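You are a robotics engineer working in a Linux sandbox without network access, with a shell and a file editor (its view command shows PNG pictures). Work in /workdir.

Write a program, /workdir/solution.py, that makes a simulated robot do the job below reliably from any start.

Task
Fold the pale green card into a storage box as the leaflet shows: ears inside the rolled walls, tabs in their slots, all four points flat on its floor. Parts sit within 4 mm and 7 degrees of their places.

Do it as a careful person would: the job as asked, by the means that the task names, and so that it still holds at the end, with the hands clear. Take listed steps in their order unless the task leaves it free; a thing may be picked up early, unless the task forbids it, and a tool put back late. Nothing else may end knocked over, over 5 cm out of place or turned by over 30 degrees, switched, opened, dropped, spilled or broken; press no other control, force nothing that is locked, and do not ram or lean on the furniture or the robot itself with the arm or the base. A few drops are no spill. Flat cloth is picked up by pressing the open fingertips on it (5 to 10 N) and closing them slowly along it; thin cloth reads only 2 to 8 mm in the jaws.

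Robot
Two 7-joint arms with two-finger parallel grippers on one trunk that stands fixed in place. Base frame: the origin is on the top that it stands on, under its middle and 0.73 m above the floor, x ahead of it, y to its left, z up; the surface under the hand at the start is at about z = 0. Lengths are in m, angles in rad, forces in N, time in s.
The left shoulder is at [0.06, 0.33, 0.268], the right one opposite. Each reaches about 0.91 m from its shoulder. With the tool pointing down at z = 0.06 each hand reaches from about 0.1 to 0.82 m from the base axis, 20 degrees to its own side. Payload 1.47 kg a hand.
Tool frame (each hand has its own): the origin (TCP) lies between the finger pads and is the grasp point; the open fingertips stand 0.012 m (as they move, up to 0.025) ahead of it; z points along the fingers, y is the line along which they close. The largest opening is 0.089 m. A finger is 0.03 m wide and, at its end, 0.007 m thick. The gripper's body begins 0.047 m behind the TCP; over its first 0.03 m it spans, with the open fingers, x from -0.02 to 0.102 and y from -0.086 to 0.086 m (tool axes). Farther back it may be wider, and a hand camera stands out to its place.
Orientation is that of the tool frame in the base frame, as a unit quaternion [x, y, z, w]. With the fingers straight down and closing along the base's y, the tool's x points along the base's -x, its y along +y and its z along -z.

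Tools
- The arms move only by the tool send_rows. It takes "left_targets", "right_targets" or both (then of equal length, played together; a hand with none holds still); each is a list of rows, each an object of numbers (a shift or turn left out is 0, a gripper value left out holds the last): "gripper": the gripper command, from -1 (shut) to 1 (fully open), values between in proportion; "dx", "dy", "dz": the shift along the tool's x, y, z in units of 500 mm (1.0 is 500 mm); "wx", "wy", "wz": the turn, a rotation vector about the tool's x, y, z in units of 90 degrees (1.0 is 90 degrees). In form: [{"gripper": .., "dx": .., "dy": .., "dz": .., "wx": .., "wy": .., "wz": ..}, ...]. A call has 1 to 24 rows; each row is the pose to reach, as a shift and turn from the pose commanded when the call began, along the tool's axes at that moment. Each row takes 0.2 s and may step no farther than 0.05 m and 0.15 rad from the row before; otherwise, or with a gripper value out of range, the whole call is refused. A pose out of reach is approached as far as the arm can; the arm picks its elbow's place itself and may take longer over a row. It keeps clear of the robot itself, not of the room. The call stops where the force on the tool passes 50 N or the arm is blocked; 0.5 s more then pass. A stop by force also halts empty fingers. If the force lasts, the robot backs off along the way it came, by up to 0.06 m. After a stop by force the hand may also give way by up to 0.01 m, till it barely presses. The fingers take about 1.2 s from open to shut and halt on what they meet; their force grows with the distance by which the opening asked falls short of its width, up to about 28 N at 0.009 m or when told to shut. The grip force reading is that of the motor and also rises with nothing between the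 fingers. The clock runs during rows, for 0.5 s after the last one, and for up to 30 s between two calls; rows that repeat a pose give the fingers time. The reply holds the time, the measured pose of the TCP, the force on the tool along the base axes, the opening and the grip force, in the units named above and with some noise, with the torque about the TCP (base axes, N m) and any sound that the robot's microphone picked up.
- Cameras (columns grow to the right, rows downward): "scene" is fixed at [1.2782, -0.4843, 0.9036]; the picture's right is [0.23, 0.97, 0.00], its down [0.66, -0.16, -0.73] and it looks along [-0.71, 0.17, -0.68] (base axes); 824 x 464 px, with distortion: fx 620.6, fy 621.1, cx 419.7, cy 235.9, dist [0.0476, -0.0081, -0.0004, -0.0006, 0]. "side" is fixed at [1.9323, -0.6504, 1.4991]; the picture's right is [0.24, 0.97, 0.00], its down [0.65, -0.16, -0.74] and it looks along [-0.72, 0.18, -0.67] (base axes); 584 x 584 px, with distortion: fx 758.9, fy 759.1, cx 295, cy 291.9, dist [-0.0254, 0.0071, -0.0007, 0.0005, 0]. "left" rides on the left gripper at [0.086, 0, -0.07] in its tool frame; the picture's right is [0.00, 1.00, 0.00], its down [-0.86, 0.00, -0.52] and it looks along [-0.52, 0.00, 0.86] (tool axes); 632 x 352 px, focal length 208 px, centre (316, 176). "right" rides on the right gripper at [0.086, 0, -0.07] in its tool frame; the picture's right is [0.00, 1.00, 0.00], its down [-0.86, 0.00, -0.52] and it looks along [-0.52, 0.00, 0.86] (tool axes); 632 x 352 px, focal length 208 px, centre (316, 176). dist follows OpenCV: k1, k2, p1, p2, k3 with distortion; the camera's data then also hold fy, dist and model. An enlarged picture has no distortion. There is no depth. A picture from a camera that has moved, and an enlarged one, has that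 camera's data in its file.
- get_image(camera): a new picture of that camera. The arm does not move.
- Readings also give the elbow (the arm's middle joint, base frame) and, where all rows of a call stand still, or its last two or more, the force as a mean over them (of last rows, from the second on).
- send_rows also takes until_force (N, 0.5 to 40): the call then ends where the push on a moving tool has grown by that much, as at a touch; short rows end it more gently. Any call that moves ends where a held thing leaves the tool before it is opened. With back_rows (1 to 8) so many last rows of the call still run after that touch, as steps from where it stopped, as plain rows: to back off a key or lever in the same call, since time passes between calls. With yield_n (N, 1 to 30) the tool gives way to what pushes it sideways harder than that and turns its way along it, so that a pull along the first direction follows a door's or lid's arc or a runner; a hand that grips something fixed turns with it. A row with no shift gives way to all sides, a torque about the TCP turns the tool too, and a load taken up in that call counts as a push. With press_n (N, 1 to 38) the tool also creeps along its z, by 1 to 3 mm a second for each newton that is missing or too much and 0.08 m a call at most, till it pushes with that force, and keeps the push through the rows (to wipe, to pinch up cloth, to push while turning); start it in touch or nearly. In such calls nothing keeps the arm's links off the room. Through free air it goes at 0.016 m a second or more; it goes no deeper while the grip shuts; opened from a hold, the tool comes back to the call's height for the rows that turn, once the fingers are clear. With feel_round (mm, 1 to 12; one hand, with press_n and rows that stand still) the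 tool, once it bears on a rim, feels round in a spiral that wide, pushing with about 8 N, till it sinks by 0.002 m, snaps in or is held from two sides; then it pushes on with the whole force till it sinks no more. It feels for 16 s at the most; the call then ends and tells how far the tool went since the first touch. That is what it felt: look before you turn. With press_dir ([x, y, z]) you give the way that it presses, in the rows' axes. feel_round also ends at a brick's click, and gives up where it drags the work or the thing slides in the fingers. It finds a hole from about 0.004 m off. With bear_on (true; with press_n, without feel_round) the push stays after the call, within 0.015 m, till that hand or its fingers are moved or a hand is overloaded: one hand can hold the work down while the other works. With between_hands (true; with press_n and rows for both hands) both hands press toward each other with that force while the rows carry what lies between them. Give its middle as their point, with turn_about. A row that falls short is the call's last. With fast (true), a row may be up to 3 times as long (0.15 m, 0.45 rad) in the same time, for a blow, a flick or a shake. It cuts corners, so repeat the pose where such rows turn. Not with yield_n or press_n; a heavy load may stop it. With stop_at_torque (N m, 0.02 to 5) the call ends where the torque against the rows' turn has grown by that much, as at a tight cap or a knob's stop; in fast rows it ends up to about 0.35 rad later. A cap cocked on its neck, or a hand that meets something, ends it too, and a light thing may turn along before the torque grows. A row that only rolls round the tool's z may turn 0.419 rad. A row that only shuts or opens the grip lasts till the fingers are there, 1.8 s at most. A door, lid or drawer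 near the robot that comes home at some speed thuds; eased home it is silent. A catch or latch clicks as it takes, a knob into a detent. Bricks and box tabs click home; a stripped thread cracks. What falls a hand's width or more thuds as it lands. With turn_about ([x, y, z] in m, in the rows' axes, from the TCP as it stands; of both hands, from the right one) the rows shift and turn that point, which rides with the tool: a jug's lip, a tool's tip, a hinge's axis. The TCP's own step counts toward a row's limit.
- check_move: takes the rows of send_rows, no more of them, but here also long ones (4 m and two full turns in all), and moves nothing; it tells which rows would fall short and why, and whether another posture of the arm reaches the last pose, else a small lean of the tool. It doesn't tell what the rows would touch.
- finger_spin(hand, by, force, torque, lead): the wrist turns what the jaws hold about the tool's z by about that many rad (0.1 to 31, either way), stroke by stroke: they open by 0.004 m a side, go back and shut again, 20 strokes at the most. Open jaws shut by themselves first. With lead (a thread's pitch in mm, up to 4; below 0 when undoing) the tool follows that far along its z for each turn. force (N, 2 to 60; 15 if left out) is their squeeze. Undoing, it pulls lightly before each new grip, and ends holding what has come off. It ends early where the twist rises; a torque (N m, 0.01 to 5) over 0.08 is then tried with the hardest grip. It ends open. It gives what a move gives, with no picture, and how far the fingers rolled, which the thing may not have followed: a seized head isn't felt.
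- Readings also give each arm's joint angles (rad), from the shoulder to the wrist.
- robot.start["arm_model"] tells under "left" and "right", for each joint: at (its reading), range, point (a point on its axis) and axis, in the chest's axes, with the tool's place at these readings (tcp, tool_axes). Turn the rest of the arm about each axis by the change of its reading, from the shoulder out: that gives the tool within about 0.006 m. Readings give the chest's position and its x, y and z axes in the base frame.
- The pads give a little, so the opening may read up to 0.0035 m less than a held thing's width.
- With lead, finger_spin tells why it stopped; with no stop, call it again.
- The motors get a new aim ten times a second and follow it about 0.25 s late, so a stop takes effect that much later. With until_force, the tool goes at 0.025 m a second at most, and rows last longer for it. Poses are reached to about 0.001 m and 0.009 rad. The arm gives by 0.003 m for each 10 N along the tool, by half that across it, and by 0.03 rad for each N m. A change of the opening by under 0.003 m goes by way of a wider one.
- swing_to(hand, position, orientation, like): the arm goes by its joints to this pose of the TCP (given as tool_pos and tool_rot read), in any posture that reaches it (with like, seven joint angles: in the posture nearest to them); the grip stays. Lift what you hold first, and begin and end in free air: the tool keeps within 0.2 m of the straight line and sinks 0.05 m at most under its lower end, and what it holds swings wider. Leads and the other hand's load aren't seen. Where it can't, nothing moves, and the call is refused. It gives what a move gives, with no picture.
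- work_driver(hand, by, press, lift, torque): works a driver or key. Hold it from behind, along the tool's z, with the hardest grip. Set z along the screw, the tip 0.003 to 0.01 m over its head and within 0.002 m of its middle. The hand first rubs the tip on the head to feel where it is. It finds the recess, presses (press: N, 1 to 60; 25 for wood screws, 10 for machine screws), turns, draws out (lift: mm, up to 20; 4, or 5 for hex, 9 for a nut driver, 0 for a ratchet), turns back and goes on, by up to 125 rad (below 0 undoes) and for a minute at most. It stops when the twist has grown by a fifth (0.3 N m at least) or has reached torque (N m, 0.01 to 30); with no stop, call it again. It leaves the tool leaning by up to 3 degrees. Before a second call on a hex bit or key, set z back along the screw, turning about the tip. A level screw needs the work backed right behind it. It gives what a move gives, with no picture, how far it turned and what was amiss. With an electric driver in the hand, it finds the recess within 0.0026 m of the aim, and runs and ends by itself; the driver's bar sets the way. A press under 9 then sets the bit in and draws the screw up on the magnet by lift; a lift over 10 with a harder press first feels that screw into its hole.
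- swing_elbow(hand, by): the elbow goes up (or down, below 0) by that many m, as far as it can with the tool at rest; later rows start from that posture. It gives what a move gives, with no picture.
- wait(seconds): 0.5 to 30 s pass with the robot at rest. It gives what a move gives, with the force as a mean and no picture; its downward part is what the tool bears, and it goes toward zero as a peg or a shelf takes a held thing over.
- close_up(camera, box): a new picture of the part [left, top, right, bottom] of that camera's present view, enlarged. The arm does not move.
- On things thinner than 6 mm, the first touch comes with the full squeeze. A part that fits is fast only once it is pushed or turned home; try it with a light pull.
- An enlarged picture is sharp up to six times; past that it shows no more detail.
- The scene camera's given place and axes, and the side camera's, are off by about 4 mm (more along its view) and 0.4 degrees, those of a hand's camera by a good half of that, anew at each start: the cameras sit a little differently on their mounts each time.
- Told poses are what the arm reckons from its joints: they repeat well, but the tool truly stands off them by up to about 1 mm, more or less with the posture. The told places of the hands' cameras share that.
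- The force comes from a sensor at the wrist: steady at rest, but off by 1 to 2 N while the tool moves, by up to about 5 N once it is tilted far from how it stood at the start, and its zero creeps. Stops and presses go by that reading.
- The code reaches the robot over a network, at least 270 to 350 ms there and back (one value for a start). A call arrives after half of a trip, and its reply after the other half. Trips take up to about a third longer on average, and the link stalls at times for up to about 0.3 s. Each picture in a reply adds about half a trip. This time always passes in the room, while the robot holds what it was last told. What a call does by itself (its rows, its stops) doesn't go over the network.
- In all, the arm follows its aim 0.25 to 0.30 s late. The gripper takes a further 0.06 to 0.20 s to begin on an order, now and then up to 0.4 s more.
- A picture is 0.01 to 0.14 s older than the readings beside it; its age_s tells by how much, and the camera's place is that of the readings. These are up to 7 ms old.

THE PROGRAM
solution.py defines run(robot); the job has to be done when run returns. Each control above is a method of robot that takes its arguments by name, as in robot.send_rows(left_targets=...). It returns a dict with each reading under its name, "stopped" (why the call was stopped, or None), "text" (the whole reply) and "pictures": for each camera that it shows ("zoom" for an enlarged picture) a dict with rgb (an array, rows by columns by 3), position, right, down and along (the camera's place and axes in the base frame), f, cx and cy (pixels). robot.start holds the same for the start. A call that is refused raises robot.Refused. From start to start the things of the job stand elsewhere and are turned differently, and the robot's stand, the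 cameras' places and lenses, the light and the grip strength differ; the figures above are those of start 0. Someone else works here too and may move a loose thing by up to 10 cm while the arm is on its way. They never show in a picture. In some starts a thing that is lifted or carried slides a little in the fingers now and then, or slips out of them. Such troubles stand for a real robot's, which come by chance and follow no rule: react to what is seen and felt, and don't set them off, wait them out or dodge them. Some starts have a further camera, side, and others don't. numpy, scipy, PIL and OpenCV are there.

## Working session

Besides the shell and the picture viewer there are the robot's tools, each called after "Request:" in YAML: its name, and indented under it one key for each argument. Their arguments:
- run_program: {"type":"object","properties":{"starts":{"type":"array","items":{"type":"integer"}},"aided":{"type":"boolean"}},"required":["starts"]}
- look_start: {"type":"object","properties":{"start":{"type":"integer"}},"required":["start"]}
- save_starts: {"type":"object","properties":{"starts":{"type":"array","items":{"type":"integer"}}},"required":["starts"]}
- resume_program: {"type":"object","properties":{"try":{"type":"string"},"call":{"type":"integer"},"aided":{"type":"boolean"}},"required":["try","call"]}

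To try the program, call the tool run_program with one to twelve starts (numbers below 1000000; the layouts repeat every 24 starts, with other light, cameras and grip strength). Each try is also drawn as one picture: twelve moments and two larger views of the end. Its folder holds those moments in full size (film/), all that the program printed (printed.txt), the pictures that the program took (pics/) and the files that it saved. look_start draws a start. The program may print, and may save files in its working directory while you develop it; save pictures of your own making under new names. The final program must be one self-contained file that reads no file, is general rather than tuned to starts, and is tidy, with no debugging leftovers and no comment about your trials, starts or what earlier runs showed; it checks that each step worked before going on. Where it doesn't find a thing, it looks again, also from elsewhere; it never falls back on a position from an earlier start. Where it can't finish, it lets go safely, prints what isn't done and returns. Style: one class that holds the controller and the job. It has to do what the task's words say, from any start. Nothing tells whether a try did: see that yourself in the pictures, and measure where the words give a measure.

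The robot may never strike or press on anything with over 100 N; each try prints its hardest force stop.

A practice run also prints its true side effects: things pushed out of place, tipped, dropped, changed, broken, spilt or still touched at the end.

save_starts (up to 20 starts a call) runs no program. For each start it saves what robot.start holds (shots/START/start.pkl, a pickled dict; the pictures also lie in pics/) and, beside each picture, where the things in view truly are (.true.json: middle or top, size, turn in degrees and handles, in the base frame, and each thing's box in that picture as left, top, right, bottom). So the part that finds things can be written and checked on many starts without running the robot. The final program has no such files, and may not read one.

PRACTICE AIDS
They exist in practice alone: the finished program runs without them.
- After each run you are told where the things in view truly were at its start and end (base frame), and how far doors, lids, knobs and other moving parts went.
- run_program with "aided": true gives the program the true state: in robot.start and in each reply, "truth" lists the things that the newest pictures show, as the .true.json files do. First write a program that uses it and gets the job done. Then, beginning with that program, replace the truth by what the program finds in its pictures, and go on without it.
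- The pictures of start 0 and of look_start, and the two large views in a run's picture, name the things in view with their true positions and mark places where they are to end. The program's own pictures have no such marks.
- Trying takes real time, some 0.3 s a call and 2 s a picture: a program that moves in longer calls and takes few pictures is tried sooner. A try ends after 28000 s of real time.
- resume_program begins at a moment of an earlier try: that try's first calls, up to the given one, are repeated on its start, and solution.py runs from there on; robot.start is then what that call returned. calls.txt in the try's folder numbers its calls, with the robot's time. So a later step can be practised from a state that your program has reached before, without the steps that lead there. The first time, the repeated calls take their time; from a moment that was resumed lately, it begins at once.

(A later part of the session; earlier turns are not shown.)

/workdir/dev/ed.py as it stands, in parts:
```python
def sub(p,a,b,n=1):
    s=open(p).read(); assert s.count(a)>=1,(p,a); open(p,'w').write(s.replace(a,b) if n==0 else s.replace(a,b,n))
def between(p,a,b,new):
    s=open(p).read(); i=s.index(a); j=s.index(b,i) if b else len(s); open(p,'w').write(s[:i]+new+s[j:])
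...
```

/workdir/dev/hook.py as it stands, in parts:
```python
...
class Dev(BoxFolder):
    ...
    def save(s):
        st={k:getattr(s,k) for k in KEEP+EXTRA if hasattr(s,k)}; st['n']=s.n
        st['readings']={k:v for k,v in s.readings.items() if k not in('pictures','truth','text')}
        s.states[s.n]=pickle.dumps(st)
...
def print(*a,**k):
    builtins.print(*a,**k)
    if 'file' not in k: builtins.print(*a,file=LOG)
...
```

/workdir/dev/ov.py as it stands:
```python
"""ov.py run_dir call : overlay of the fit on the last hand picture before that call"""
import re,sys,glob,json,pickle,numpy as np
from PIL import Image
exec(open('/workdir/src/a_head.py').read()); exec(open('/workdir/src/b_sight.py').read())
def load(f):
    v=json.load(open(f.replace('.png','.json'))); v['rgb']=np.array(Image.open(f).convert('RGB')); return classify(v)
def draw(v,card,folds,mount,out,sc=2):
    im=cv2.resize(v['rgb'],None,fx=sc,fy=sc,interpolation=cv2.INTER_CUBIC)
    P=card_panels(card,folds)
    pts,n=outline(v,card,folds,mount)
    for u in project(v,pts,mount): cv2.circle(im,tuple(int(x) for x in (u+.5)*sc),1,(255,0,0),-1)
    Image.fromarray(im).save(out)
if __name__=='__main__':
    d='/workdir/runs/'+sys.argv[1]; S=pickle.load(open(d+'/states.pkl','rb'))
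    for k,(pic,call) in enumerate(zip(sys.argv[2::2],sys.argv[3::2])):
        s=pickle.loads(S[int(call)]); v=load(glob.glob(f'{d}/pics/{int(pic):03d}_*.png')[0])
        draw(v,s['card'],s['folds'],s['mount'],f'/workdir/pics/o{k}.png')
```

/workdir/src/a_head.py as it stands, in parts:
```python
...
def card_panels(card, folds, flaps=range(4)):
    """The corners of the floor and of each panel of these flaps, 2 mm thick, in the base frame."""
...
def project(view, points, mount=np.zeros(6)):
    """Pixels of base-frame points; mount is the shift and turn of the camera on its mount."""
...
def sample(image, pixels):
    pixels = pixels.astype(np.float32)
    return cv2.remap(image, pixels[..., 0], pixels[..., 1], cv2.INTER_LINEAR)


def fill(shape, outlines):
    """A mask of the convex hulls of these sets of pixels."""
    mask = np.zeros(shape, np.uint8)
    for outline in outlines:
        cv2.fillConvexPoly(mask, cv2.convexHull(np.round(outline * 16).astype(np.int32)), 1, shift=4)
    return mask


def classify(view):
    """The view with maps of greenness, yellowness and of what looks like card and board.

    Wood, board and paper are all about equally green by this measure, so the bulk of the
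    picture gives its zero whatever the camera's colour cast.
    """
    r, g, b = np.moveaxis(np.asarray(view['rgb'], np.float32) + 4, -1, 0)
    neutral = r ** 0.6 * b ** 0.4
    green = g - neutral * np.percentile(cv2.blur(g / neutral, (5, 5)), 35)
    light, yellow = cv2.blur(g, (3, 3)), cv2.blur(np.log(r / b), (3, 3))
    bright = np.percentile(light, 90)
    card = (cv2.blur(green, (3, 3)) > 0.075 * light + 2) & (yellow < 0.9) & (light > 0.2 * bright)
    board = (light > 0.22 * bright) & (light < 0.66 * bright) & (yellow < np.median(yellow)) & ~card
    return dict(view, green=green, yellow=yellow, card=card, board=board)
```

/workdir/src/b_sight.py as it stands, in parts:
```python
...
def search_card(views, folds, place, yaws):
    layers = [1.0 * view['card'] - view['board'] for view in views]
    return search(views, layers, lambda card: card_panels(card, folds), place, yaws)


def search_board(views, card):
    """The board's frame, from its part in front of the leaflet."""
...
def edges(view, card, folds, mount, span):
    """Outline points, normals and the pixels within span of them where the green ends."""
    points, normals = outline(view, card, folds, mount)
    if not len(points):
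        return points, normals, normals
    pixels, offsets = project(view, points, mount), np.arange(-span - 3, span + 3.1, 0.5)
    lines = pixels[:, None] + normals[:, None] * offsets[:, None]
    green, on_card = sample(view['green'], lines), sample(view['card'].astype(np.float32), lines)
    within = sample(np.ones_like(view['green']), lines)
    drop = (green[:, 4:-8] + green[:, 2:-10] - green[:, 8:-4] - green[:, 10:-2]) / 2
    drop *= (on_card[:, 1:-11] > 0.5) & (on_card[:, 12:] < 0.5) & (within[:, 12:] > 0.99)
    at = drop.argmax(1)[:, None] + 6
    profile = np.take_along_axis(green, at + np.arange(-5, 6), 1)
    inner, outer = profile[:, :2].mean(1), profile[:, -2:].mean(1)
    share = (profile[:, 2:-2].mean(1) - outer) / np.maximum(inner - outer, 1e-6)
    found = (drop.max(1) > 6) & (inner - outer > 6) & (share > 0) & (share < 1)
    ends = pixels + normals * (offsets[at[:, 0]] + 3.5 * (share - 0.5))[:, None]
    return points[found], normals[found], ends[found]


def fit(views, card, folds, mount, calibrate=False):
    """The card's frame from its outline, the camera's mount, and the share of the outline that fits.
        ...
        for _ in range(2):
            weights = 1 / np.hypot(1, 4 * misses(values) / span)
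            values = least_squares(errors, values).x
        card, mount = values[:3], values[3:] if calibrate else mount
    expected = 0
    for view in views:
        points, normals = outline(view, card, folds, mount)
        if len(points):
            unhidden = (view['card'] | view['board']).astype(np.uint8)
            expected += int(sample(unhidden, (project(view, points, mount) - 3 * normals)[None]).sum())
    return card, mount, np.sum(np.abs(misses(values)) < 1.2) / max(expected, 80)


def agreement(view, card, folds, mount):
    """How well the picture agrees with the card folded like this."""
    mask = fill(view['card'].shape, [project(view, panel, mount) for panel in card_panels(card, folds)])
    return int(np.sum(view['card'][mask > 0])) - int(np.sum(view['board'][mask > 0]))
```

View /workdir/pics/m.png

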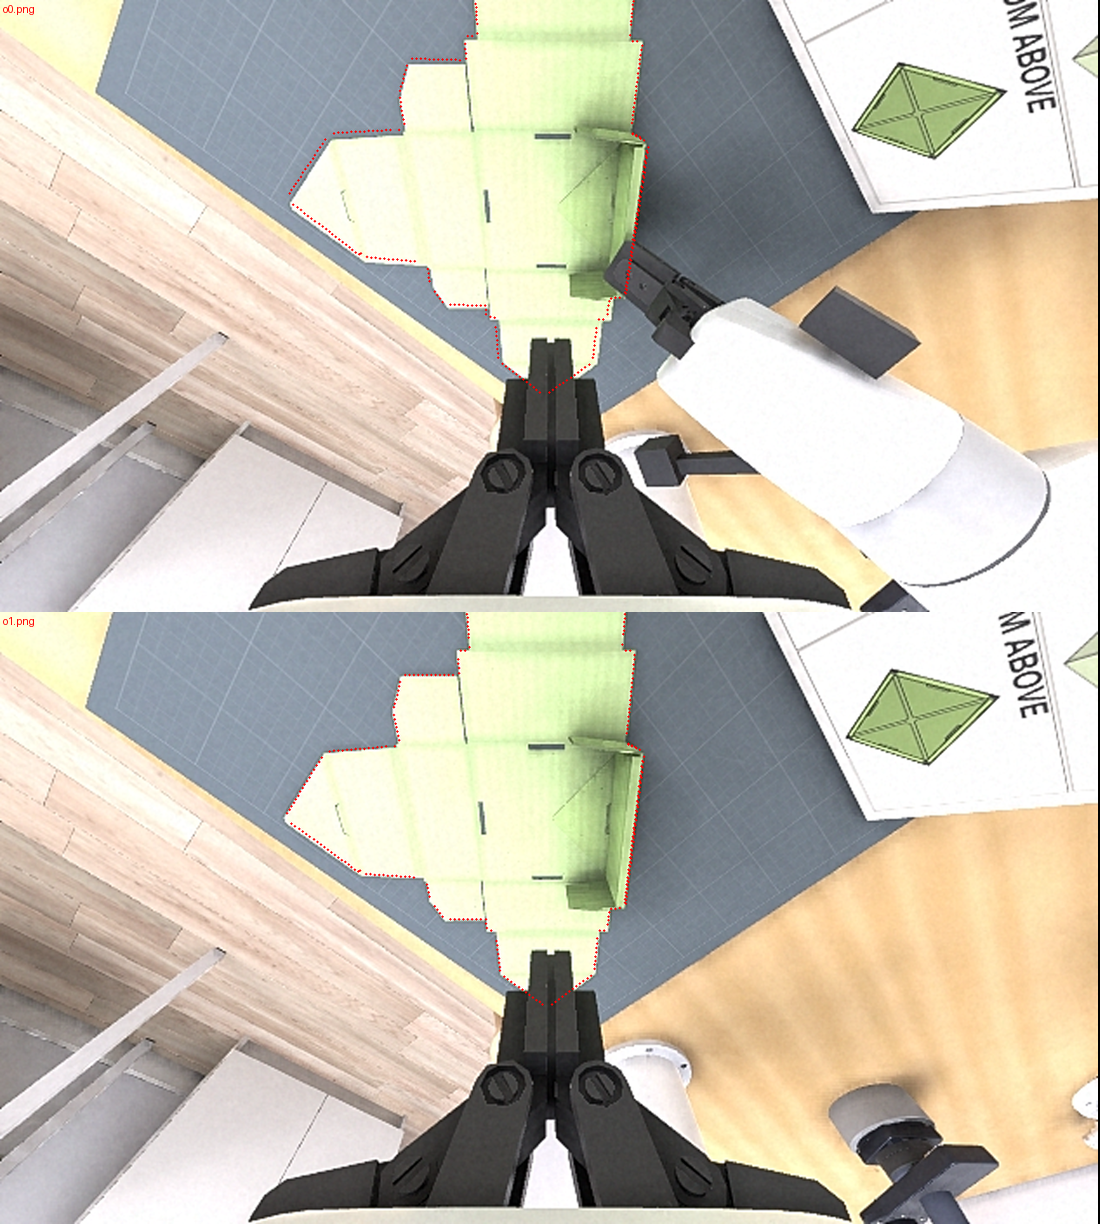

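```bash
cd /workdir && cat > dev/msk.py <<'E'
import sys; sys.path.insert(0,'dev')
from ov import *
out=[]
for k,f in enumerate(sys.argv[1:]):
    v=load(f); im=v['rgb'].copy()
    m=np.zeros_like(im); m[v['card']]=(0,255,0); m[v['board']]=(0,0,255)
    g=np.clip(v['green']*4+60,0,255).astype(np.uint8)
    out.append(np.hstack([im,m,np.dstack([g]*3)]))
    print(f,v['rgb'][120,200],v['rgb'][100,230],v['rgb'][60,300],v['rgb'][60,160],np.percentile(v['rgb'][...,1],[50,90]))
Image.fromarray(np.vstack(out)).save('pics/m.png')
E
python dev/msk.py runs/061_start105/pics/244_left.png runs/061_start105/pics/235_left.png runs/061_start105/pics/018_left.png
```

```text
runs/061_start105/pics/244_left.png [255 255 229] [251 253 224] [248 253 208] [144 156 171] [215. 255.]
runs/061_start105/pics/235_left.png [254 252 223] [249 255 213] [246 255 204] [147 158 173] [208. 255.]
runs/061_start105/pics/018_left.png [138 150 161] [117 126 126] [255 255 222] [139 152 165] [222. 255.]
```

View /workdir/pics/m.png

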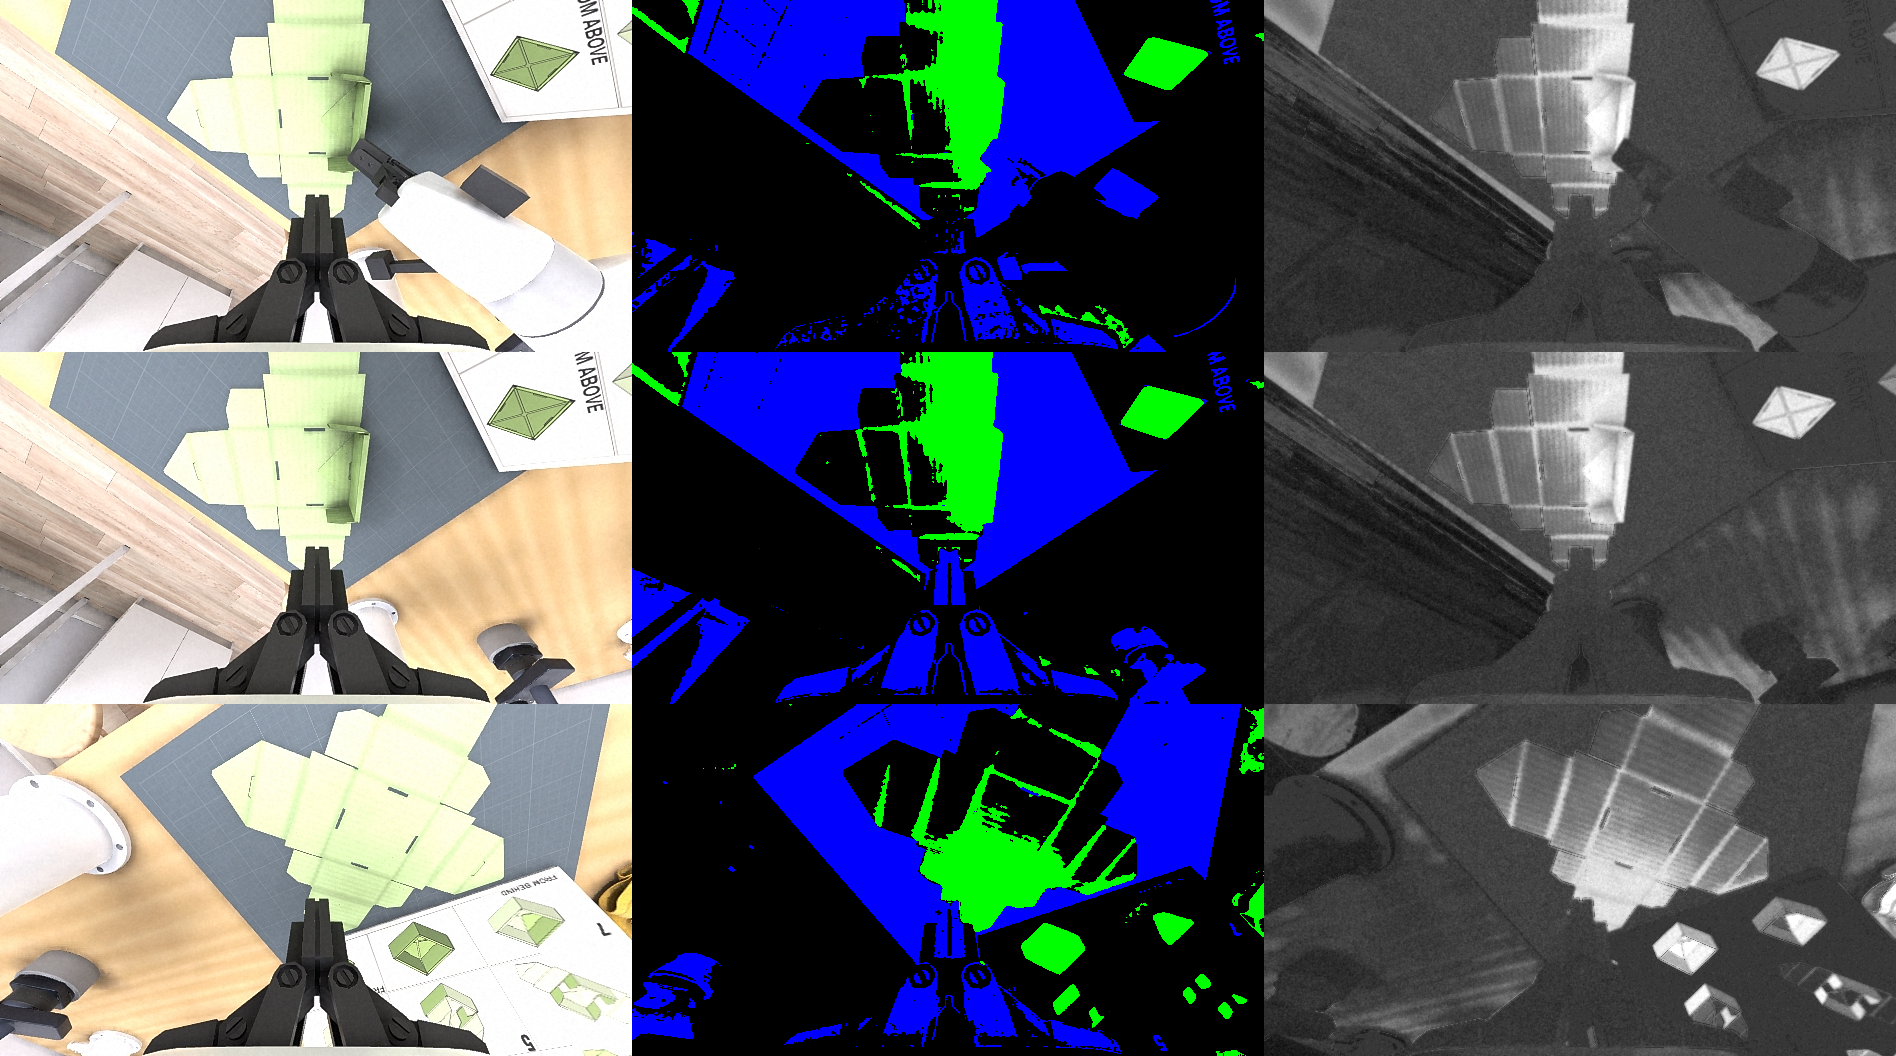

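```bash
cd /workdir && grep -n "get_image" runs/061_start105/calls.txt | head -8 | cut -c1-160; cat runs/061_start105/pics/244_left.json | head -c 600; echo; ls shots | wc -l; cat dev/tv2.py | head -40; nproc
```

```text
11:11 27.0 s get_image
14:14 33.4 s get_image
18:18 42.9 s get_image
26:26 62.1 s get_image
60:60 140.8 s get_image
93:93 207.2 s get_image
101:101 222.7 s get_image
130:130 281.4 s get_image
{"position": [0.4655, 0.4688, 0.2946], "right": [0.0549, -0.9984, -0.004], "down": [-0.8554, -0.049, 0.5156], "along": [-0.515, -0.0248, -0.8569], "f": 208.4, "cx": 316.0, "cy": 176.0, "age_s": 0.04}
24
import sys,time; sys.path[:0]=['/workdir/dev']
exec(open('/workdir/src/a_head.py').read()+open('/workdir/src/b_sight.py').read())
from shots import load
from PIL import Image
F=np.zeros((4,6)); rows=[]
for s in map(int,sys.argv[1:]):
    st,C,B=load(s); row=[]
    for k in ('scene','side'):
        v=classify(st['pictures'][k]); im=v['rgb'].copy()
        o=im//2; o[v['card']]=(0,255,0); o[v['board']]=(0,0,255)
        P=np.vstack([project(v,p) for p in card_panels(C,F)])
        for p in P: cv2.circle(o,tuple(map(int,p)),1,(255,0,0),-1)
        c=P.mean(0).astype(int); h=150 if k=='scene' else 110
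        crop=lambda a: cv2.resize(cv2.getRectSubPix(a,(2*h,2*h),tuple(map(float,c))),(330,330))
        row+=[crop(im),crop(o)]
    rows.append(np.hstack(row))
Image.fromarray(np.vstack(rows)).save('/workdir/pics/m.png')
2
```

Request:
save_starts:
  starts: [200,201,202,203,204,205,206,207,208,209,210,211,212,213,214,215,216,217,218,219]

```text
shots/200: start.pkl, pics/000_scene.true.json, pics/000_right.true.json, pics/000_left.true.json, pics/000_side.true.json
shots/201: start.pkl, pics/000_scene.true.json, pics/000_right.true.json, pics/000_left.true.json, pics/000_side.true.json
shots/202: start.pkl, pics/000_scene.true.json, pics/000_right.true.json, pics/000_left.true.json, pics/000_side.true.json
shots/203: start.pkl, pics/000_scene.true.json, pics/000_right.true.json, pics/000_left.true.json, pics/000_side.true.json
shots/204: start.pkl, pics/000_scene.true.json, pics/000_right.true.json, pics/000_left.true.json, pics/000_side.true.json
shots/205: start.pkl, pics/000_scene.true.json, pics/000_right.true.json, pics/000_left.true.json, pics/000_side.true.json
shots/206: start.pkl, pics/000_scene.true.json, pics/000_right.true.json, pics/000_left.true.json, pics/000_side.true.json
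shots/207: start.pkl, pics/000_scene.true.json, pics/000_right.true.json, pics/000_left.true.json, pics/000_side.true.json
shots/208: start.pkl, pics/000_scene.true.json, pics/000_right.true.json, pics/000_left.true.json, pics/000_side.true.json
shots/209: start.pkl, pics/000_scene.true.json, pics/000_right.true.json, pics/000_left.true.json, pics/000_side.true.json
shots/210: start.pkl, pics/000_scene.true.json, pics/000_right.true.json, pics/000_left.true.json, pics/000_side.true.json
shots/211: start.pkl, pics/000_scene.true.json, pics/000_right.true.json, pics/000_left.true.json, pics/000_side.true.json
shots/212: start.pkl, pics/000_scene.true.json, pics/000_right.true.json, pics/000_left.true.json, pics/000_side.true.json
shots/213: start.pkl, pics/000_scene.true.json, pics/000_right.true.json, pics/000_left.true.json, pics/000_side.true.json
shots/214: start.pkl, pics/000_scene.true.json, pics/000_right.true.json, pics/000_left.true.json, pics/000_side.true.json
shots/215: start.pkl, pics/000_scene.true.json, pics/000_right.true.json, pics/000_left.true.json, pics/000_side.true.json
shots/216: start.pkl, pics/000_scene.true.json, pics/000_right.true.json, pics/000_left.true.json, pics/000_side.true.json
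shots/217: start.pkl, pics/000_scene.true.json, pics/000_right.true.json, pics/000_left.true.json, pics/000_side.true.json
shots/218: start.pkl, pics/000_scene.true.json, pics/000_right.true.json, pics/000_left.true.json, pics/000_side.true.json
shots/219: start.pkl, pics/000_scene.true.json, pics/000_right.true.json, pics/000_left.true.json, pics/000_side.true.json
```

```bash
cd /workdir && cat > dev/vset.py <<'E'
"""builds dev/vset.pkl: (picture file, state card, folds, mount, true card)"""
import re,glob,pickle,numpy as np
out=[]
for d in sorted(glob.glob('runs/05[5-9]_*')+glob.glob('runs/06*_*')):
    try: L=open(d+'/log.txt').read(); S=pickle.load(open(d+'/states.pkl','rb'))
    except Exception: continue
    calls=[int(l.split()[0]) for l in open(d+'/calls.txt') if 'get_image' in l]
    pics=[f for f in sorted(glob.glob(d+'/pics/*.png'),key=lambda f:int(f.split('/')[-1].split('_')[0])) if 'zoom' not in f and '/000_' not in f]
    if len(calls)!=len(pics): print('skip',d,len(calls),len(pics)); continue
    P=dict(zip(calls,pics))
    for m in re.finditer(r'\[(\d+) t\d+\] (look|fold_ears|calibrate) q.*?err \[([^\]]*)\] ?(.*)',L):
        n=int(m.group(1))
        if n not in P or n not in S: continue
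        s=pickle.loads(S[n]); files=[P[c] for c in calls if c<=n][-3:] if m.group(2)=='calibrate' else [P[n]]
        out.append(dict(kind=m.group(2),files=files,card=s['card'],folds=s['folds'],mount=s['mount'],true=s['card']-np.array(m.group(3).split(),float),angles=m.group(4)))
pickle.dump(out,open('dev/vset.pkl','wb')); print(len(out))
E
python dev/vset.py; cat > dev/expo.py <<'E'
import sys; sys.path.insert(0,'dev')
from ov import *
import collections
V=pickle.load(open('dev/vset.pkl','rb')); R=collections.defaultdict(list)
for e in V:
    v=load(e['files'][-1]); m=fill(v['card'].shape,[project(v,p,e['mount']) for p in card_panels(e['card'],e['folds'])])>0
    m=cv2.erode(m.astype(np.uint8),np.ones((5,5)))>0; g=v['rgb'][...,1]
    R[e['files'][0].split('/')[1]].append((np.mean(v['card'][m]),np.mean(g[m]>250),np.percentile(v['rgb'][m][:,2],98),np.median(g[m])))
for k,r in R.items():
    r=np.array(r); print(k,len(r),'card %.2f/%.2f clip %.2f/%.2f b98 %d g %d'%(r[:,0].min(),r[:,0].mean(),r[:,1].max(),r[:,1].mean(),r[:,2].max(),r[:,3].mean()))
E
python dev/expo.py
```

```text
skip runs/056_start46 22 2
732
055_start10 23 card 0.93/0.98 clip 0.00/0.00 b98 161 g 158
055_start27 20 card 0.94/0.98 clip 0.07/0.00 b98 186 g 185
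055_start29 20 card 0.94/0.98 clip 0.40/0.10 b98 202 g 207
055_start30 20 card 0.94/0.98 clip 0.00/0.00 b98 180 g 184
055_start31 20 card 0.94/0.98 clip 0.11/0.01 b98 197 g 192
055_start32 23 card 0.94/0.98 clip 0.37/0.02 b98 201 g 197
055_start33 16 card 0.94/0.98 clip 0.00/0.00 b98 152 g 147
055_start35 20 card 0.94/0.98 clip 0.00/0.00 b98 172 g 174
055_start37 14 card 0.93/0.96 clip 0.01/0.00 b98 169 g 185
055_start43 21 card 0.93/0.98 clip 0.00/0.00 b98 166 g 170
055_start46 22 card 0.94/0.98 clip 0.19/0.02 b98 202 g 194
055_start47 19 card 0.93/0.98 clip 0.00/0.00 b98 161 g 150
058_start25 26 card 0.61/0.97 clip 0.03/0.00 b98 190 g 172
058_start28 7 card 0.94/0.96 clip 0.00/0.00 b98 165 g 182
058_start33 19 card 0.94/0.98 clip 0.00/0.00 b98 143 g 139
058_start34 5 card 0.94/0.96 clip 0.00/0.00 b98 147 g 165
058_start36 27 card 0.94/0.98 clip 0.51/0.11 b98 197 g 209
058_start37 19 card 0.94/0.98 clip 0.00/0.00 b98 177 g 173
058_start38 28 card 0.94/0.98 clip 0.11/0.01 b98 194 g 191
058_start43 27 card 0.63/0.96 clip 0.00/0.00 b98 170 g 175
058_start47 2 card 0.99/0.99 clip 0.00/0.00 b98 150 g 174
058_start51 23 card 0.90/0.98 clip 0.56/0.10 b98 218 g 208
058_start53 23 card 0.68/0.96 clip 0.35/0.02 b98 184 g 192
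058_start54 8 card 0.75/0.96 clip 0.60/0.10 b98 198 g 228
060_start24 9 card 0.97/0.98 clip 0.01/0.00 b98 177 g 213
060_start25 1 card 0.98/0.98 clip 0.00/0.00 b98 165 g 191
060_start26 9 card 0.97/0.99 clip 0.15/0.02 b98 184 g 213
060_start27 9 card 0.97/0.99 clip 0.00/0.00 b98 174 g 204
060_start28 9 card 0.99/0.99 clip 0.00/0.00 b98 176 g 192
060_start29 9 card 0.98/0.99 clip 0.61/0.26 b98 200 g 241
060_start33 8 card 0.98/0.99 clip 0.00/0.00 b98 140 g 155
060_start34 8 card 0.99/0.99 clip 0.00/0.00 b98 146 g 176
061_start105 29 card 0.39/0.75 clip 0.77/0.46 b98 254 g 235
061_start118 24 card 0.94/0.98 clip 0.07/0.00 b98 183 g 182
061_start26 2 card 0.97/0.98 clip 0.00/0.00 b98 168 g 211
061_start28 29 card 0.94/0.98 clip 0.04/0.00 b98 187 g 167
061_start34 17 card 0.94/0.96 clip 0.00/0.00 b98 150 g 166
061_start37 26 card 0.93/0.98 clip 0.04/0.00 b98 182 g 180
061_start40 2 card 0.98/0.98 clip 0.01/0.00 b98 168 g 214
061_start47 22 card 0.93/0.98 clip 0.00/0.00 b98 158 g 154
061_start51 25 card 0.94/0.98 clip 0.40/0.09 b98 213 g 212
061_start53 21 card 0.93/0.98 clip 0.14/0.01 b98 182 g 193
061_start54 2 card 0.97/0.98 clip 0.00/0.00 b98 169 g 211
061_start97 19 card 0.93/0.98 clip 0.00/0.00 b98 170 g 166
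```

```bash
cd /workdir && mkdir -p bak/061 && cp src/*.py bak/061/ && cat dev/ed.py && cat > dev/vtest.py <<'E'
"""vtest.py srcdir : refit saved pictures, also with more exposure"""
import sys,json,pickle,numpy as np,collections
from PIL import Image
src=sys.argv[1]; exec(open(src+'/a_head.py').read()); exec(open(src+'/b_sight.py').read())
def load(f,k):
    v=json.load(open(f.replace('.png','.json'))); v['rgb']=np.clip(np.array(Image.open(f).convert('RGB'))*k,0,255).astype(np.uint8); return classify(v)
V=pickle.load(open('dev/vset.pkl','rb')); rng=np.random.default_rng(0)
bright=('061_start105','060_start29','058_start36','061_start51','055_start29')
sets=[('all',1,V[::6]),('105',1,[e for e in V if 'start105' in e['files'][0]]),('bright',1.15,[e for e in V if e['files'][0].split('/')[1] in bright][::2]),('bright',1.3,[e for e in V if e['files'][0].split('/')[1] in bright][::2])]
for name,k,S in sets:
    R=[]
    for e in S:
        if e['kind']=='calibrate': continue
        v=load(e['files'][0],k)
        try: c,_,q=fit([v],e['true']+rng.normal(0,1,3)*[2,2,.7],e['folds'],e['mount'])
        except Exception as x: c,q=e['true']+99,0
        d=c-e['true']; R.append((np.hypot(*d[:2]),abs(d[2]),q))
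    R=np.array(R); print(name,k,len(R),'pos',np.percentile(R[:,0],[50,90,100]).round(1),'yaw',np.percentile(R[:,1],[50,90,100]).round(2),'q',np.percentile(R[:,2],[0,10,50]).round(2),flush=True)
E
time python dev/vtest.py bak/061
```

```text
def sub(p,a,b,n=1):
    s=open(p).read(); assert s.count(a)>=1,(p,a); open(p,'w').write(s.replace(a,b) if n==0 else s.replace(a,b,n))
def between(p,a,b,new):
    s=open(p).read(); i=s.index(a); j=s.index(b,i) if b else len(s); open(p,'w').write(s[:i]+new+s[j:])
H,S,R,J=['/workdir/src/'+f for f in('a_head.py','b_sight.py','c_robot.py','d_job.py')]
all 1 112 pos [ 1.1  1.8 16.7] yaw [ 0.1  0.3 12.6] q [0.06 0.88 0.94]
105 1 28 pos [1.1 2.3 2.8] yaw [0.21 0.53 1.21] q [0.71 0.83 0.94]
bright 1.15 52 pos [1.3 2.4 2.9] yaw [0.16 0.51 1.49] q [0.64 0.7  0.9 ]
bright 1.3 52 pos [ 1.7  5.5 12.5] yaw [0.26 1.55 5.69] q [0.18 0.67 0.87]
real	0m43.264s
user	0m42.511s
sys	0m0.924s
```

```bash
cd /workdir && python - <<'E'
exec(open('dev/ed.py').read())
between(H,'def classify(view):',None,'''def classify(view):
    """The view with maps of greenness, yellowness and of what looks like card and board.

    Wood, board and paper are all about equally green by this measure, so the bulk of the
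    picture gives its zero whatever the camera's colour cast. Glare washes the green out,
    so whatever glares may be card too.
    """
    r, g, b = np.moveaxis(np.asarray(view['rgb'], np.float32) + 4, -1, 0)
    neutral = r ** 0.6 * b ** 0.4
    green = g - neutral * np.percentile(cv2.blur(g / neutral, (5, 5)), 35)
    light, yellow = cv2.blur(g, (3, 3)), cv2.blur(np.log(r / b), (3, 3))
    glare = cv2.dilate((light > 250).astype(np.uint8), np.ones((3, 3))) > 0
    bright = np.percentile(light, 90) * (1 + glare.mean() / 2)
    card = (cv2.blur(green, (3, 3)) > 0.075 * light + 2) & (yellow < 0.9) & (light > 0.2 * bright)
    board = (light > 0.22 * bright) & (light < 0.66 * bright) & (yellow < np.median(yellow)) & ~card
    return dict(view, green=green, yellow=yellow, light=g, glare=glare, card=card, pale=card | glare, board=board)


''')
sub(S,'''    """Outline points, normals and the pixels within span of them where the green ends."""''','''    """Outline points, normals and the pixels within span of them where the green or the glare ends."""''')
sub(S,'''    green, on_card = sample(view['green'], lines), sample(view['card'].astype(np.float32), lines)
    within = sample(np.ones_like(view['green']), lines)
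''','''    glare, on_card = (sample(view[layer].astype(np.float32), lines) for layer in ('glare', 'pale'))
    green = np.where(glare.any(1)[:, None], sample(view['light'], lines) / 5, sample(view['green'], lines))
    within = sample(np.ones_like(view['green']), lines)
''')
sub(S,"unhidden = (view['card'] | view['board'])","unhidden = (view['pale'] | view['board'])")
sub(S,"return int(np.sum(view['card'][mask > 0]))","return int(np.sum(view['pale'][mask > 0]))")
E
time python dev/vtest.py src
```

```text
all 1 112 pos [ 1.1  1.9 16.7] yaw [ 0.1  0.3 12.6] q [0.06 0.88 0.94]
105 1 28 pos [1.4 2.3 2.5] yaw [0.23 0.43 0.5 ] q [0.8  0.87 0.93]
bright 1.15 52 pos [1.3 1.9 2.5] yaw [0.15 0.39 0.61] q [0.78 0.89 0.93]
bright 1.3 52 pos [1.2 1.9 2.6] yaw [0.15 0.41 0.62] q [0.77 0.86 0.91]
real	0m42.617s
user	0m42.300s
sys	0m0.496s
```

```bash
cd /workdir && cat dev/shots.py; cat > dev/vtest2.py <<'E'
"""vtest2.py srcdir : first search on saved starts, calibration and ears, also with other exposure"""
import sys,json,pickle,glob,re,numpy as np
from PIL import Image
sys.path.insert(0,'dev')
src=sys.argv[1]; exec(open(src+'/a_head.py').read()); exec(open(src+'/b_sight.py').read())
from shots import load as shot
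def gain(v,k): return classify(dict(v,rgb=np.clip(v['rgb']*k,0,255).astype(np.uint8)))
def load(f,k):
    v=json.load(open(f.replace('.png','.json'))); v['rgb']=np.array(Image.open(f).convert('RGB')); return gain(v,k*1.0)
F=np.zeros((4,6)); w=lambda a,p:(a+p/2)%p-p/2
if sys.argv[2]=='s':
  for k in map(float,sys.argv[3].split(',')):
    for s in sys.argv[4:]:
        st,C,B=shot(int(s)); views=[gain(v,k) for n,v in st['pictures'].items() if n!='side' or int(s)%2]
        c=search_card(views,F,np.zeros(3),np.arange(0,90,3)); q=max(fit([v],c,F,np.zeros(6))[2] for v in views); b=search_board(views,c)
        e=(np.hypot(*(c-C)[:2]),w(c[2]-C[2],90),np.hypot(*(b-B)[:2]),w(b[2]-B[2],360))
        print(k,s,'q %.2f card %.0f %.0f board %.0f %.0f'%(q,*e),'BAD' if q<.5 or e[0]>12 or abs(e[1])>4 or e[2]>16 or abs(e[3])>3 else '',flush=True)
else:
  V=pickle.load(open('dev/vset.pkl','rb')); bright=('061_start105','060_start29','058_start36','061_start51','055_start29','058_start33')
  for k in (1,1.15,1.3,0.6):
    for e in V:
        if e['files'][0].split('/')[1] not in bright: continue
        views=[load(f,k) for f in e['files']]
        if e['kind']=='calibrate':
            c=search_card(views,F,e['true']+[5,5,0],e['true'][2]+np.arange(-44,45,3))
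            fits=[fit(views,c+[0,0,t],F,np.zeros(6),True) for t in (0,90)]; c,m,_=max(fits,key=lambda r:r[2])
            print(k,e['files'][0][5:17],'cal',(c-e['true']).round(1),[round(f[2],2) for f in fits],[round(fit([v],c,F,m)[2],2) for v in views],flush=True)
        if e['kind']=='fold_ears':
            flap=2 if e['folds'][0,0] else 0; r=[]
            for col in (4,5):
                def sc(a): f=e['folds'].copy(); f[flap,col]=a; return agreement(views[0],e['card'],f,e['mount'])
                r.append(max(range(0,102,2),key=sc))
            print(k,'    ears',r,e['folds'][flap,4:],e['angles'][-22:])
E
(python dev/vtest2.py src c > /tmp/c.txt 2>&1 &) ; time python dev/vtest2.py src s 1 $(seq 200 219) ; sleep 30; cat /tmp/c.txt
```

```text
import json,glob,pickle,numpy as np
def load(s):
    st=pickle.load(open(f'/workdir/shots/{s}/start.pkl','rb')); T={}
    for f in glob.glob(f'/workdir/shots/{s}/pics/*.true.json'):
        d=json.load(open(f))
        for t in (d if isinstance(d,list) else d.get('things',d)): T[t['name']]=t
    fr=lambda t: None if t is None else np.array([t['centre'][0]*1e3,t['centre'][1]*1e3,t['yaw']])
    return st,fr(T.get('pale green storage box')),fr(T.get('storage box board'))
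1.0 200 q 0.99 card 5 1 board 8 1 
1.0 201 q 0.76 card 4 0 board 2 0 
1.0 202 q 0.64 card 4 1 board 7 0 
1.0 203 q 0.99 card 2 -1 board 3 0 
1 055_start29/ cal [-1.2  0.5  0. ] [np.float64(1.0), np.float64(0.6)] [np.float64(0.99), np.float64(1.0), np.float64(0.99)]
1     ears [82, 84] [82. 84.] l:0,?,?,?,83,84
1     ears [84, 80] [84. 80.] ,83,84 r:0,?,?,?,83,79
1 058_start33/ cal [ 0.  -1.4 -0.1] [np.float64(0.98), np.float64(0.5)] [np.float64(0.98), np.float64(0.99), np.float64(0.97)]
1     ears [82, 84] [82. 84.] l:0,?,?,?,83,84
1     ears [82, 82] [82. 82.] ,83,84 r:0,?,?,?,82,83
1 058_start36/ cal [ 0.1  1.4 -0.1] [np.float64(0.99), np.float64(0.6)] [np.float64(0.99), np.float64(0.99), np.float64(0.98)]
1     ears [82, 84] [82. 84.] l:0,?,?,?,?,83
1     ears [82, 80] [82. 80.] ,83,83 r:0,?,?,?,82,81
1 060_start29/ cal [-1.2  0.6  0.1] [np.float64(0.99), np.float64(0.6)] [np.float64(0.99), np.float64(0.99), np.float64(1.0)]
1 061_start105 cal [-1.2  0.9 -0.1] [np.float64(0.98), np.float64(0.5)] [np.float64(0.97), np.float64(0.99), np.float64(0.97)]
1     ears [82, 84] [82. 84.] l:0,?,?,?,82,84
1     ears [82, 82] [82. 82.] ,82,84 r:0,?,?,?,83,84
1 061_start51/ cal [0.6 0.2 0.3] [np.float64(0.99), np.float64(0.59)] [np.float64(0.99), np.float64(1.0), np.float64(0.99)]
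1     ears [82, 84] [82. 84.] l:0,?,?,?,83,83
1     ears [82, 80] [82. 80.] ,83,83 r:0,?,?,?,83,79
1.15 055_start29/ cal [-1.2  0.5  0. ] [np.float64(1.0), np.float64(0.6)] [np.float64(1.0), np.float64(1.01), np.float64(0.99)]
1.15     ears [84, 84] [82. 84.] l:0,?,?,?,83,84
1.15     ears [84, 80] [84. 80.] ,83,84 r:0,?,?,?,83,79
1.15 058_start33/ cal [-0.  -1.4 -0.1] [np.float64(0.98), np.float64(0.51)] [np.float64(0.98), np.float64(0.99), np.float64(0.98)]
1.15     ears [82, 84] [82. 84.] l:0,?,?,?,83,84
1.15     ears [82, 82] [82. 82.] ,83,84 r:0,?,?,?,82,83
1.15 058_start36/ cal [ 0.1  1.4 -0.2] [np.float64(0.98), np.float64(0.61)] [np.float64(0.99), np.float64(0.99), np.float64(0.97)]
1.15     ears [82, 84] [82. 84.] l:0,?,?,?,?,83
1.15     ears [82, 80] [82. 80.] ,83,83 r:0,?,?,?,82,81
1.15 060_start29/ cal [-1.2  0.6  0.1] [np.float64(1.0), np.float64(0.61)] [np.float64(0.99), np.float64(1.0), np.float64(1.0)]
1.15 061_start105 cal [-1.2  0.9 -0.1] [np.float64(0.99), np.float64(0.51)] [np.float64(0.99), np.float64(1.0), np.float64(0.99)]
1.15     ears [82, 84] [82. 84.] l:0,?,?,?,82,84
1.15     ears [82, 82] [82. 82.] ,82,84 r:0,?,?,?,83,84
1.15 061_start51/ cal [0.6 0.2 0.3] [np.float64(0.99), np.float64(0.58)] [np.float64(0.99), np.float64(0.99), np.float64(0.99)]
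1.15     ears [82, 84] [82. 84.] l:0,?,?,?,83,83
1.15     ears [82, 80] [82. 80.] ,83,83 r:0,?,?,?,83,79
1.3 055_start29/ cal [-1.2  0.6  0. ] [np.float64(1.0), np.float64(0.6)] [np.float64(1.0), np.float64(1.0), np.float64(1.0)]
1.3     ears [82, 84] [82. 84.] l:0,?,?,?,83,84
1.3     ears [82, 80] [84. 80.] ,83,84 r:0,?,?,?,83,79
1.3 058_start33/ cal [-0.  -1.4 -0.1] [np.float64(0.99), np.float64(0.51)] [np.float64(0.98), np.float64(1.0), np.float64(0.98)]Traceback (most recent call last):
  File "/workdir/dev/vtest2.py", line 16, in <module>
    e=(np.hypot(*(c-C)[:2]),w(c[2]-C[2],90),np.hypot(*(b-B)[:2]),w(b[2]-B[2],360))
                                                       ~^~
TypeError: unsupported operand type(s) for -: 'float' and 'NoneType'

real	0m24.174s
user	0m23.546s
sys	0m0.169s
```

```bash
cd /workdir && sed -i 's/st,C,B=shot(int(s)); views/st,C,B=shot(int(s)); B=shot(int(s)%24)[2] if B is None else B; B=np.r_[C[:2],0] if B is None else B; views/' dev/vtest2.py && (python dev/vtest2.py src s 1.25,0.7 $(seq 200 219) > /tmp/s2.txt 2>&1 &) ; time python dev/vtest2.py src s 1 $(seq 204 219) | tr '\n' ';' ; sleep 100; tail -24 /tmp/c.txt | sed 's/np.float64//g' | cut -c1-90; cat /tmp/s2.txt | tr '\n' ';'
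```

```text
1.0 204 q 0.97 card 3 -1 board 2 0 ;1.0 205 q 1.00 card 1 0 board 5 0 ;1.0 206 q 0.98 card 4 1 board 2 1 ;1.0 207 q 0.99 card 4 -1 board 8 0 ;1.0 208 q 1.01 card 2 -1 board 3 1 ;1.0 209 q 1.00 card 5 1 board 1 0 ;1.0 210 q 0.96 card 3 1 board 3 -1 ;1.0 211 q 0.77 card 4 -1 board 2 0 ;1.0 212 q 0.96 card 5 -1 board 4 1 ;1.0 213 q 0.76 card 1 0 board 3 0 ;1.0 214 q 0.72 card 5 0 board 7 -1 ;1.0 215 q 0.73 card 1 1 board 4 0 ;1.0 216 q 0.97 card 3 2 board 5 0 ;1.0 217 q 1.00 card 4 -2 board 3 0 ;1.0 218 q 0.98 card 0 2 board 10 -1 ;1.0 219 q 1.00 card 5 2 board 2 -1 ;1.3     ears [82, 80] [82. 80.] ,83,83 r:0,?,?,?,82,81
1.3 060_start29/ cal [-1.2  0.6  0.1] [(1.0), (0.6)] [(0.99), (1.0), (1.0)]
1.3 061_start105 cal [-1.1  0.8 -0.1] [(1.0), (0.51)] [(0.99), (1.0), (1.0)]
1.3     ears [82, 84] [82. 84.] l:0,?,?,?,82,84
1.3     ears [82, 82] [82. 82.] ,82,84 r:0,?,?,?,83,84
1.3 061_start51/ cal [0.7 0.3 0.3] [(0.99), (0.58)] [(0.98), (0.99), (0.98)]
1.3     ears [82, 82] [82. 84.] l:0,?,?,?,83,83
1.3     ears [82, 78] [82. 80.] ,83,83 r:0,?,?,?,83,79
0.6 055_start29/ cal [-1.2  0.5  0. ] [(1.0), (0.6)] [(0.99), (1.02), (1.0)]
0.6     ears [84, 84] [82. 84.] l:0,?,?,?,83,84
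0.6     ears [84, 80] [84. 80.] ,83,84 r:0,?,?,?,83,79
0.6 058_start33/ cal [-0.  -1.4 -0.1] [(0.98), (0.51)] [(0.99), (1.0), (0.97)]
0.6     ears [84, 84] [82. 84.] l:0,?,?,?,83,84
0.6     ears [82, 84] [82. 82.] ,83,84 r:0,?,?,?,82,83
0.6 058_start36/ cal [ 0.   1.2 -0.2] [(0.97), (0.6)] [(0.97), (0.99), (0.96)]
0.6     ears [84, 84] [82. 84.] l:0,?,?,?,?,83
0.6     ears [82, 80] [82. 80.] ,83,83 r:0,?,?,?,82,81
0.6 060_start29/ cal [-1.2  0.5  0.1] [(0.99), (0.6)] [(0.99), (0.99), (0.99)]
0.6 061_start105 cal [-0.9  0.7 -0.2] [(0.91), (0.45)] [(0.95), (0.86), (0.93)]
0.6     ears [82, 84] [82. 84.] l:0,?,?,?,82,84
0.6     ears [82, 84] [82. 82.] ,82,84 r:0,?,?,?,83,84
0.6 061_start51/ cal [0.6 0.2 0.3] [(0.99), (0.58)] [(0.99), (1.0), (0.99)]
0.6     ears [84, 84] [82. 84.] l:0,?,?,?,83,83
0.6     ears [84, 80] [82. 80.] ,83,83 r:0,?,?,?,83,79
1.25 200 q 0.99 card 5 1 board 8 1 ;1.25 201 q 0.75 card 4 0 board 2 0 ;1.25 202 q 0.63 card 4 1 board 7 0 ;1.25 203 q 0.99 card 5 -1 board 3 0 ;1.25 204 q 0.88 card 3 -1 board 2 0 ;1.25 205 q 0.99 card 1 0 board 5 0 ;1.25 206 q 0.98 card 4 1 board 2 1 ;1.25 207 q 0.99 card 4 -1 board 8 0 ;1.25 208 q 0.99 card 2 -1 board 3 1 ;1.25 209 q 0.99 card 5 1 board 1 0 ;1.25 210 q 0.98 card 3 1 board 3 -1 ;1.25 211 q 0.77 card 4 -1 board 2 0 ;1.25 212 q 0.98 card 5 -1 board 2 -1 ;1.25 213 q 0.78 card 1 0 board 3 0 ;1.25 214 q 0.74 card 5 0 board 7 -1 ;1.25 215 q 0.74 card 1 1 board 4 0 ;1.25 216 q 0.95 card 5 2 board 5 0 ;1.25 217 q 1.00 card 4 -2 board 1 0 ;1.25 218 q 0.98 card 0 2 board 6 -1 ;1.25 219 q 0.99 card 5 2 board 5 -1 ;0.7 200 q 0.99 card 5 1 board 8 1 ;0.7 201 q 0.75 card 4 0 board 2 0 ;0.7 202 q 0.65 card 4 1 board 7 0 ;0.7 203 q 1.00 card 2 -1 board 3 0 ;0.7 204 q 0.98 card 3 -1 board 2 0 ;0.7 205 q 1.00 card 1 0 board 5 0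 ;0.7 206 q 0.99 card 4 1 board 2 1 ;0.7 207 q 0.99 card 4 -1 board 8 0 ;0.7 208 q 1.00 card 2 -1 board 3 1 ;0.7 209 q 1.00 card 5 1 board 1 0 ;0.7 210 q 0.97 card 3 1 board 3 -1 ;0.7 211 q 0.76 card 4 -1 board 2 0 ;0.7 212 q 0.96 card 5 -1 board 4 1 ;0.7 213 q 0.76 card 1 0 board 3 0 ;0.7 214 q 0.73 card 5 0 board 4 -1 ;0.7 215 q 0.74 card 1 1 board 4 0 ;0.7 216 q 0.97 card 3 2 board 5 0 ;0.7 217 q 1.00 card 4 -2 board 3 0 ;0.7 218 q 0.98 card 0 2 board 10 -1 ;0.7 219 q 0.99 card 5 2 board 2 -1 ;
real	1m19.642s
user	1m2.986s
sys	0m0.217s
```

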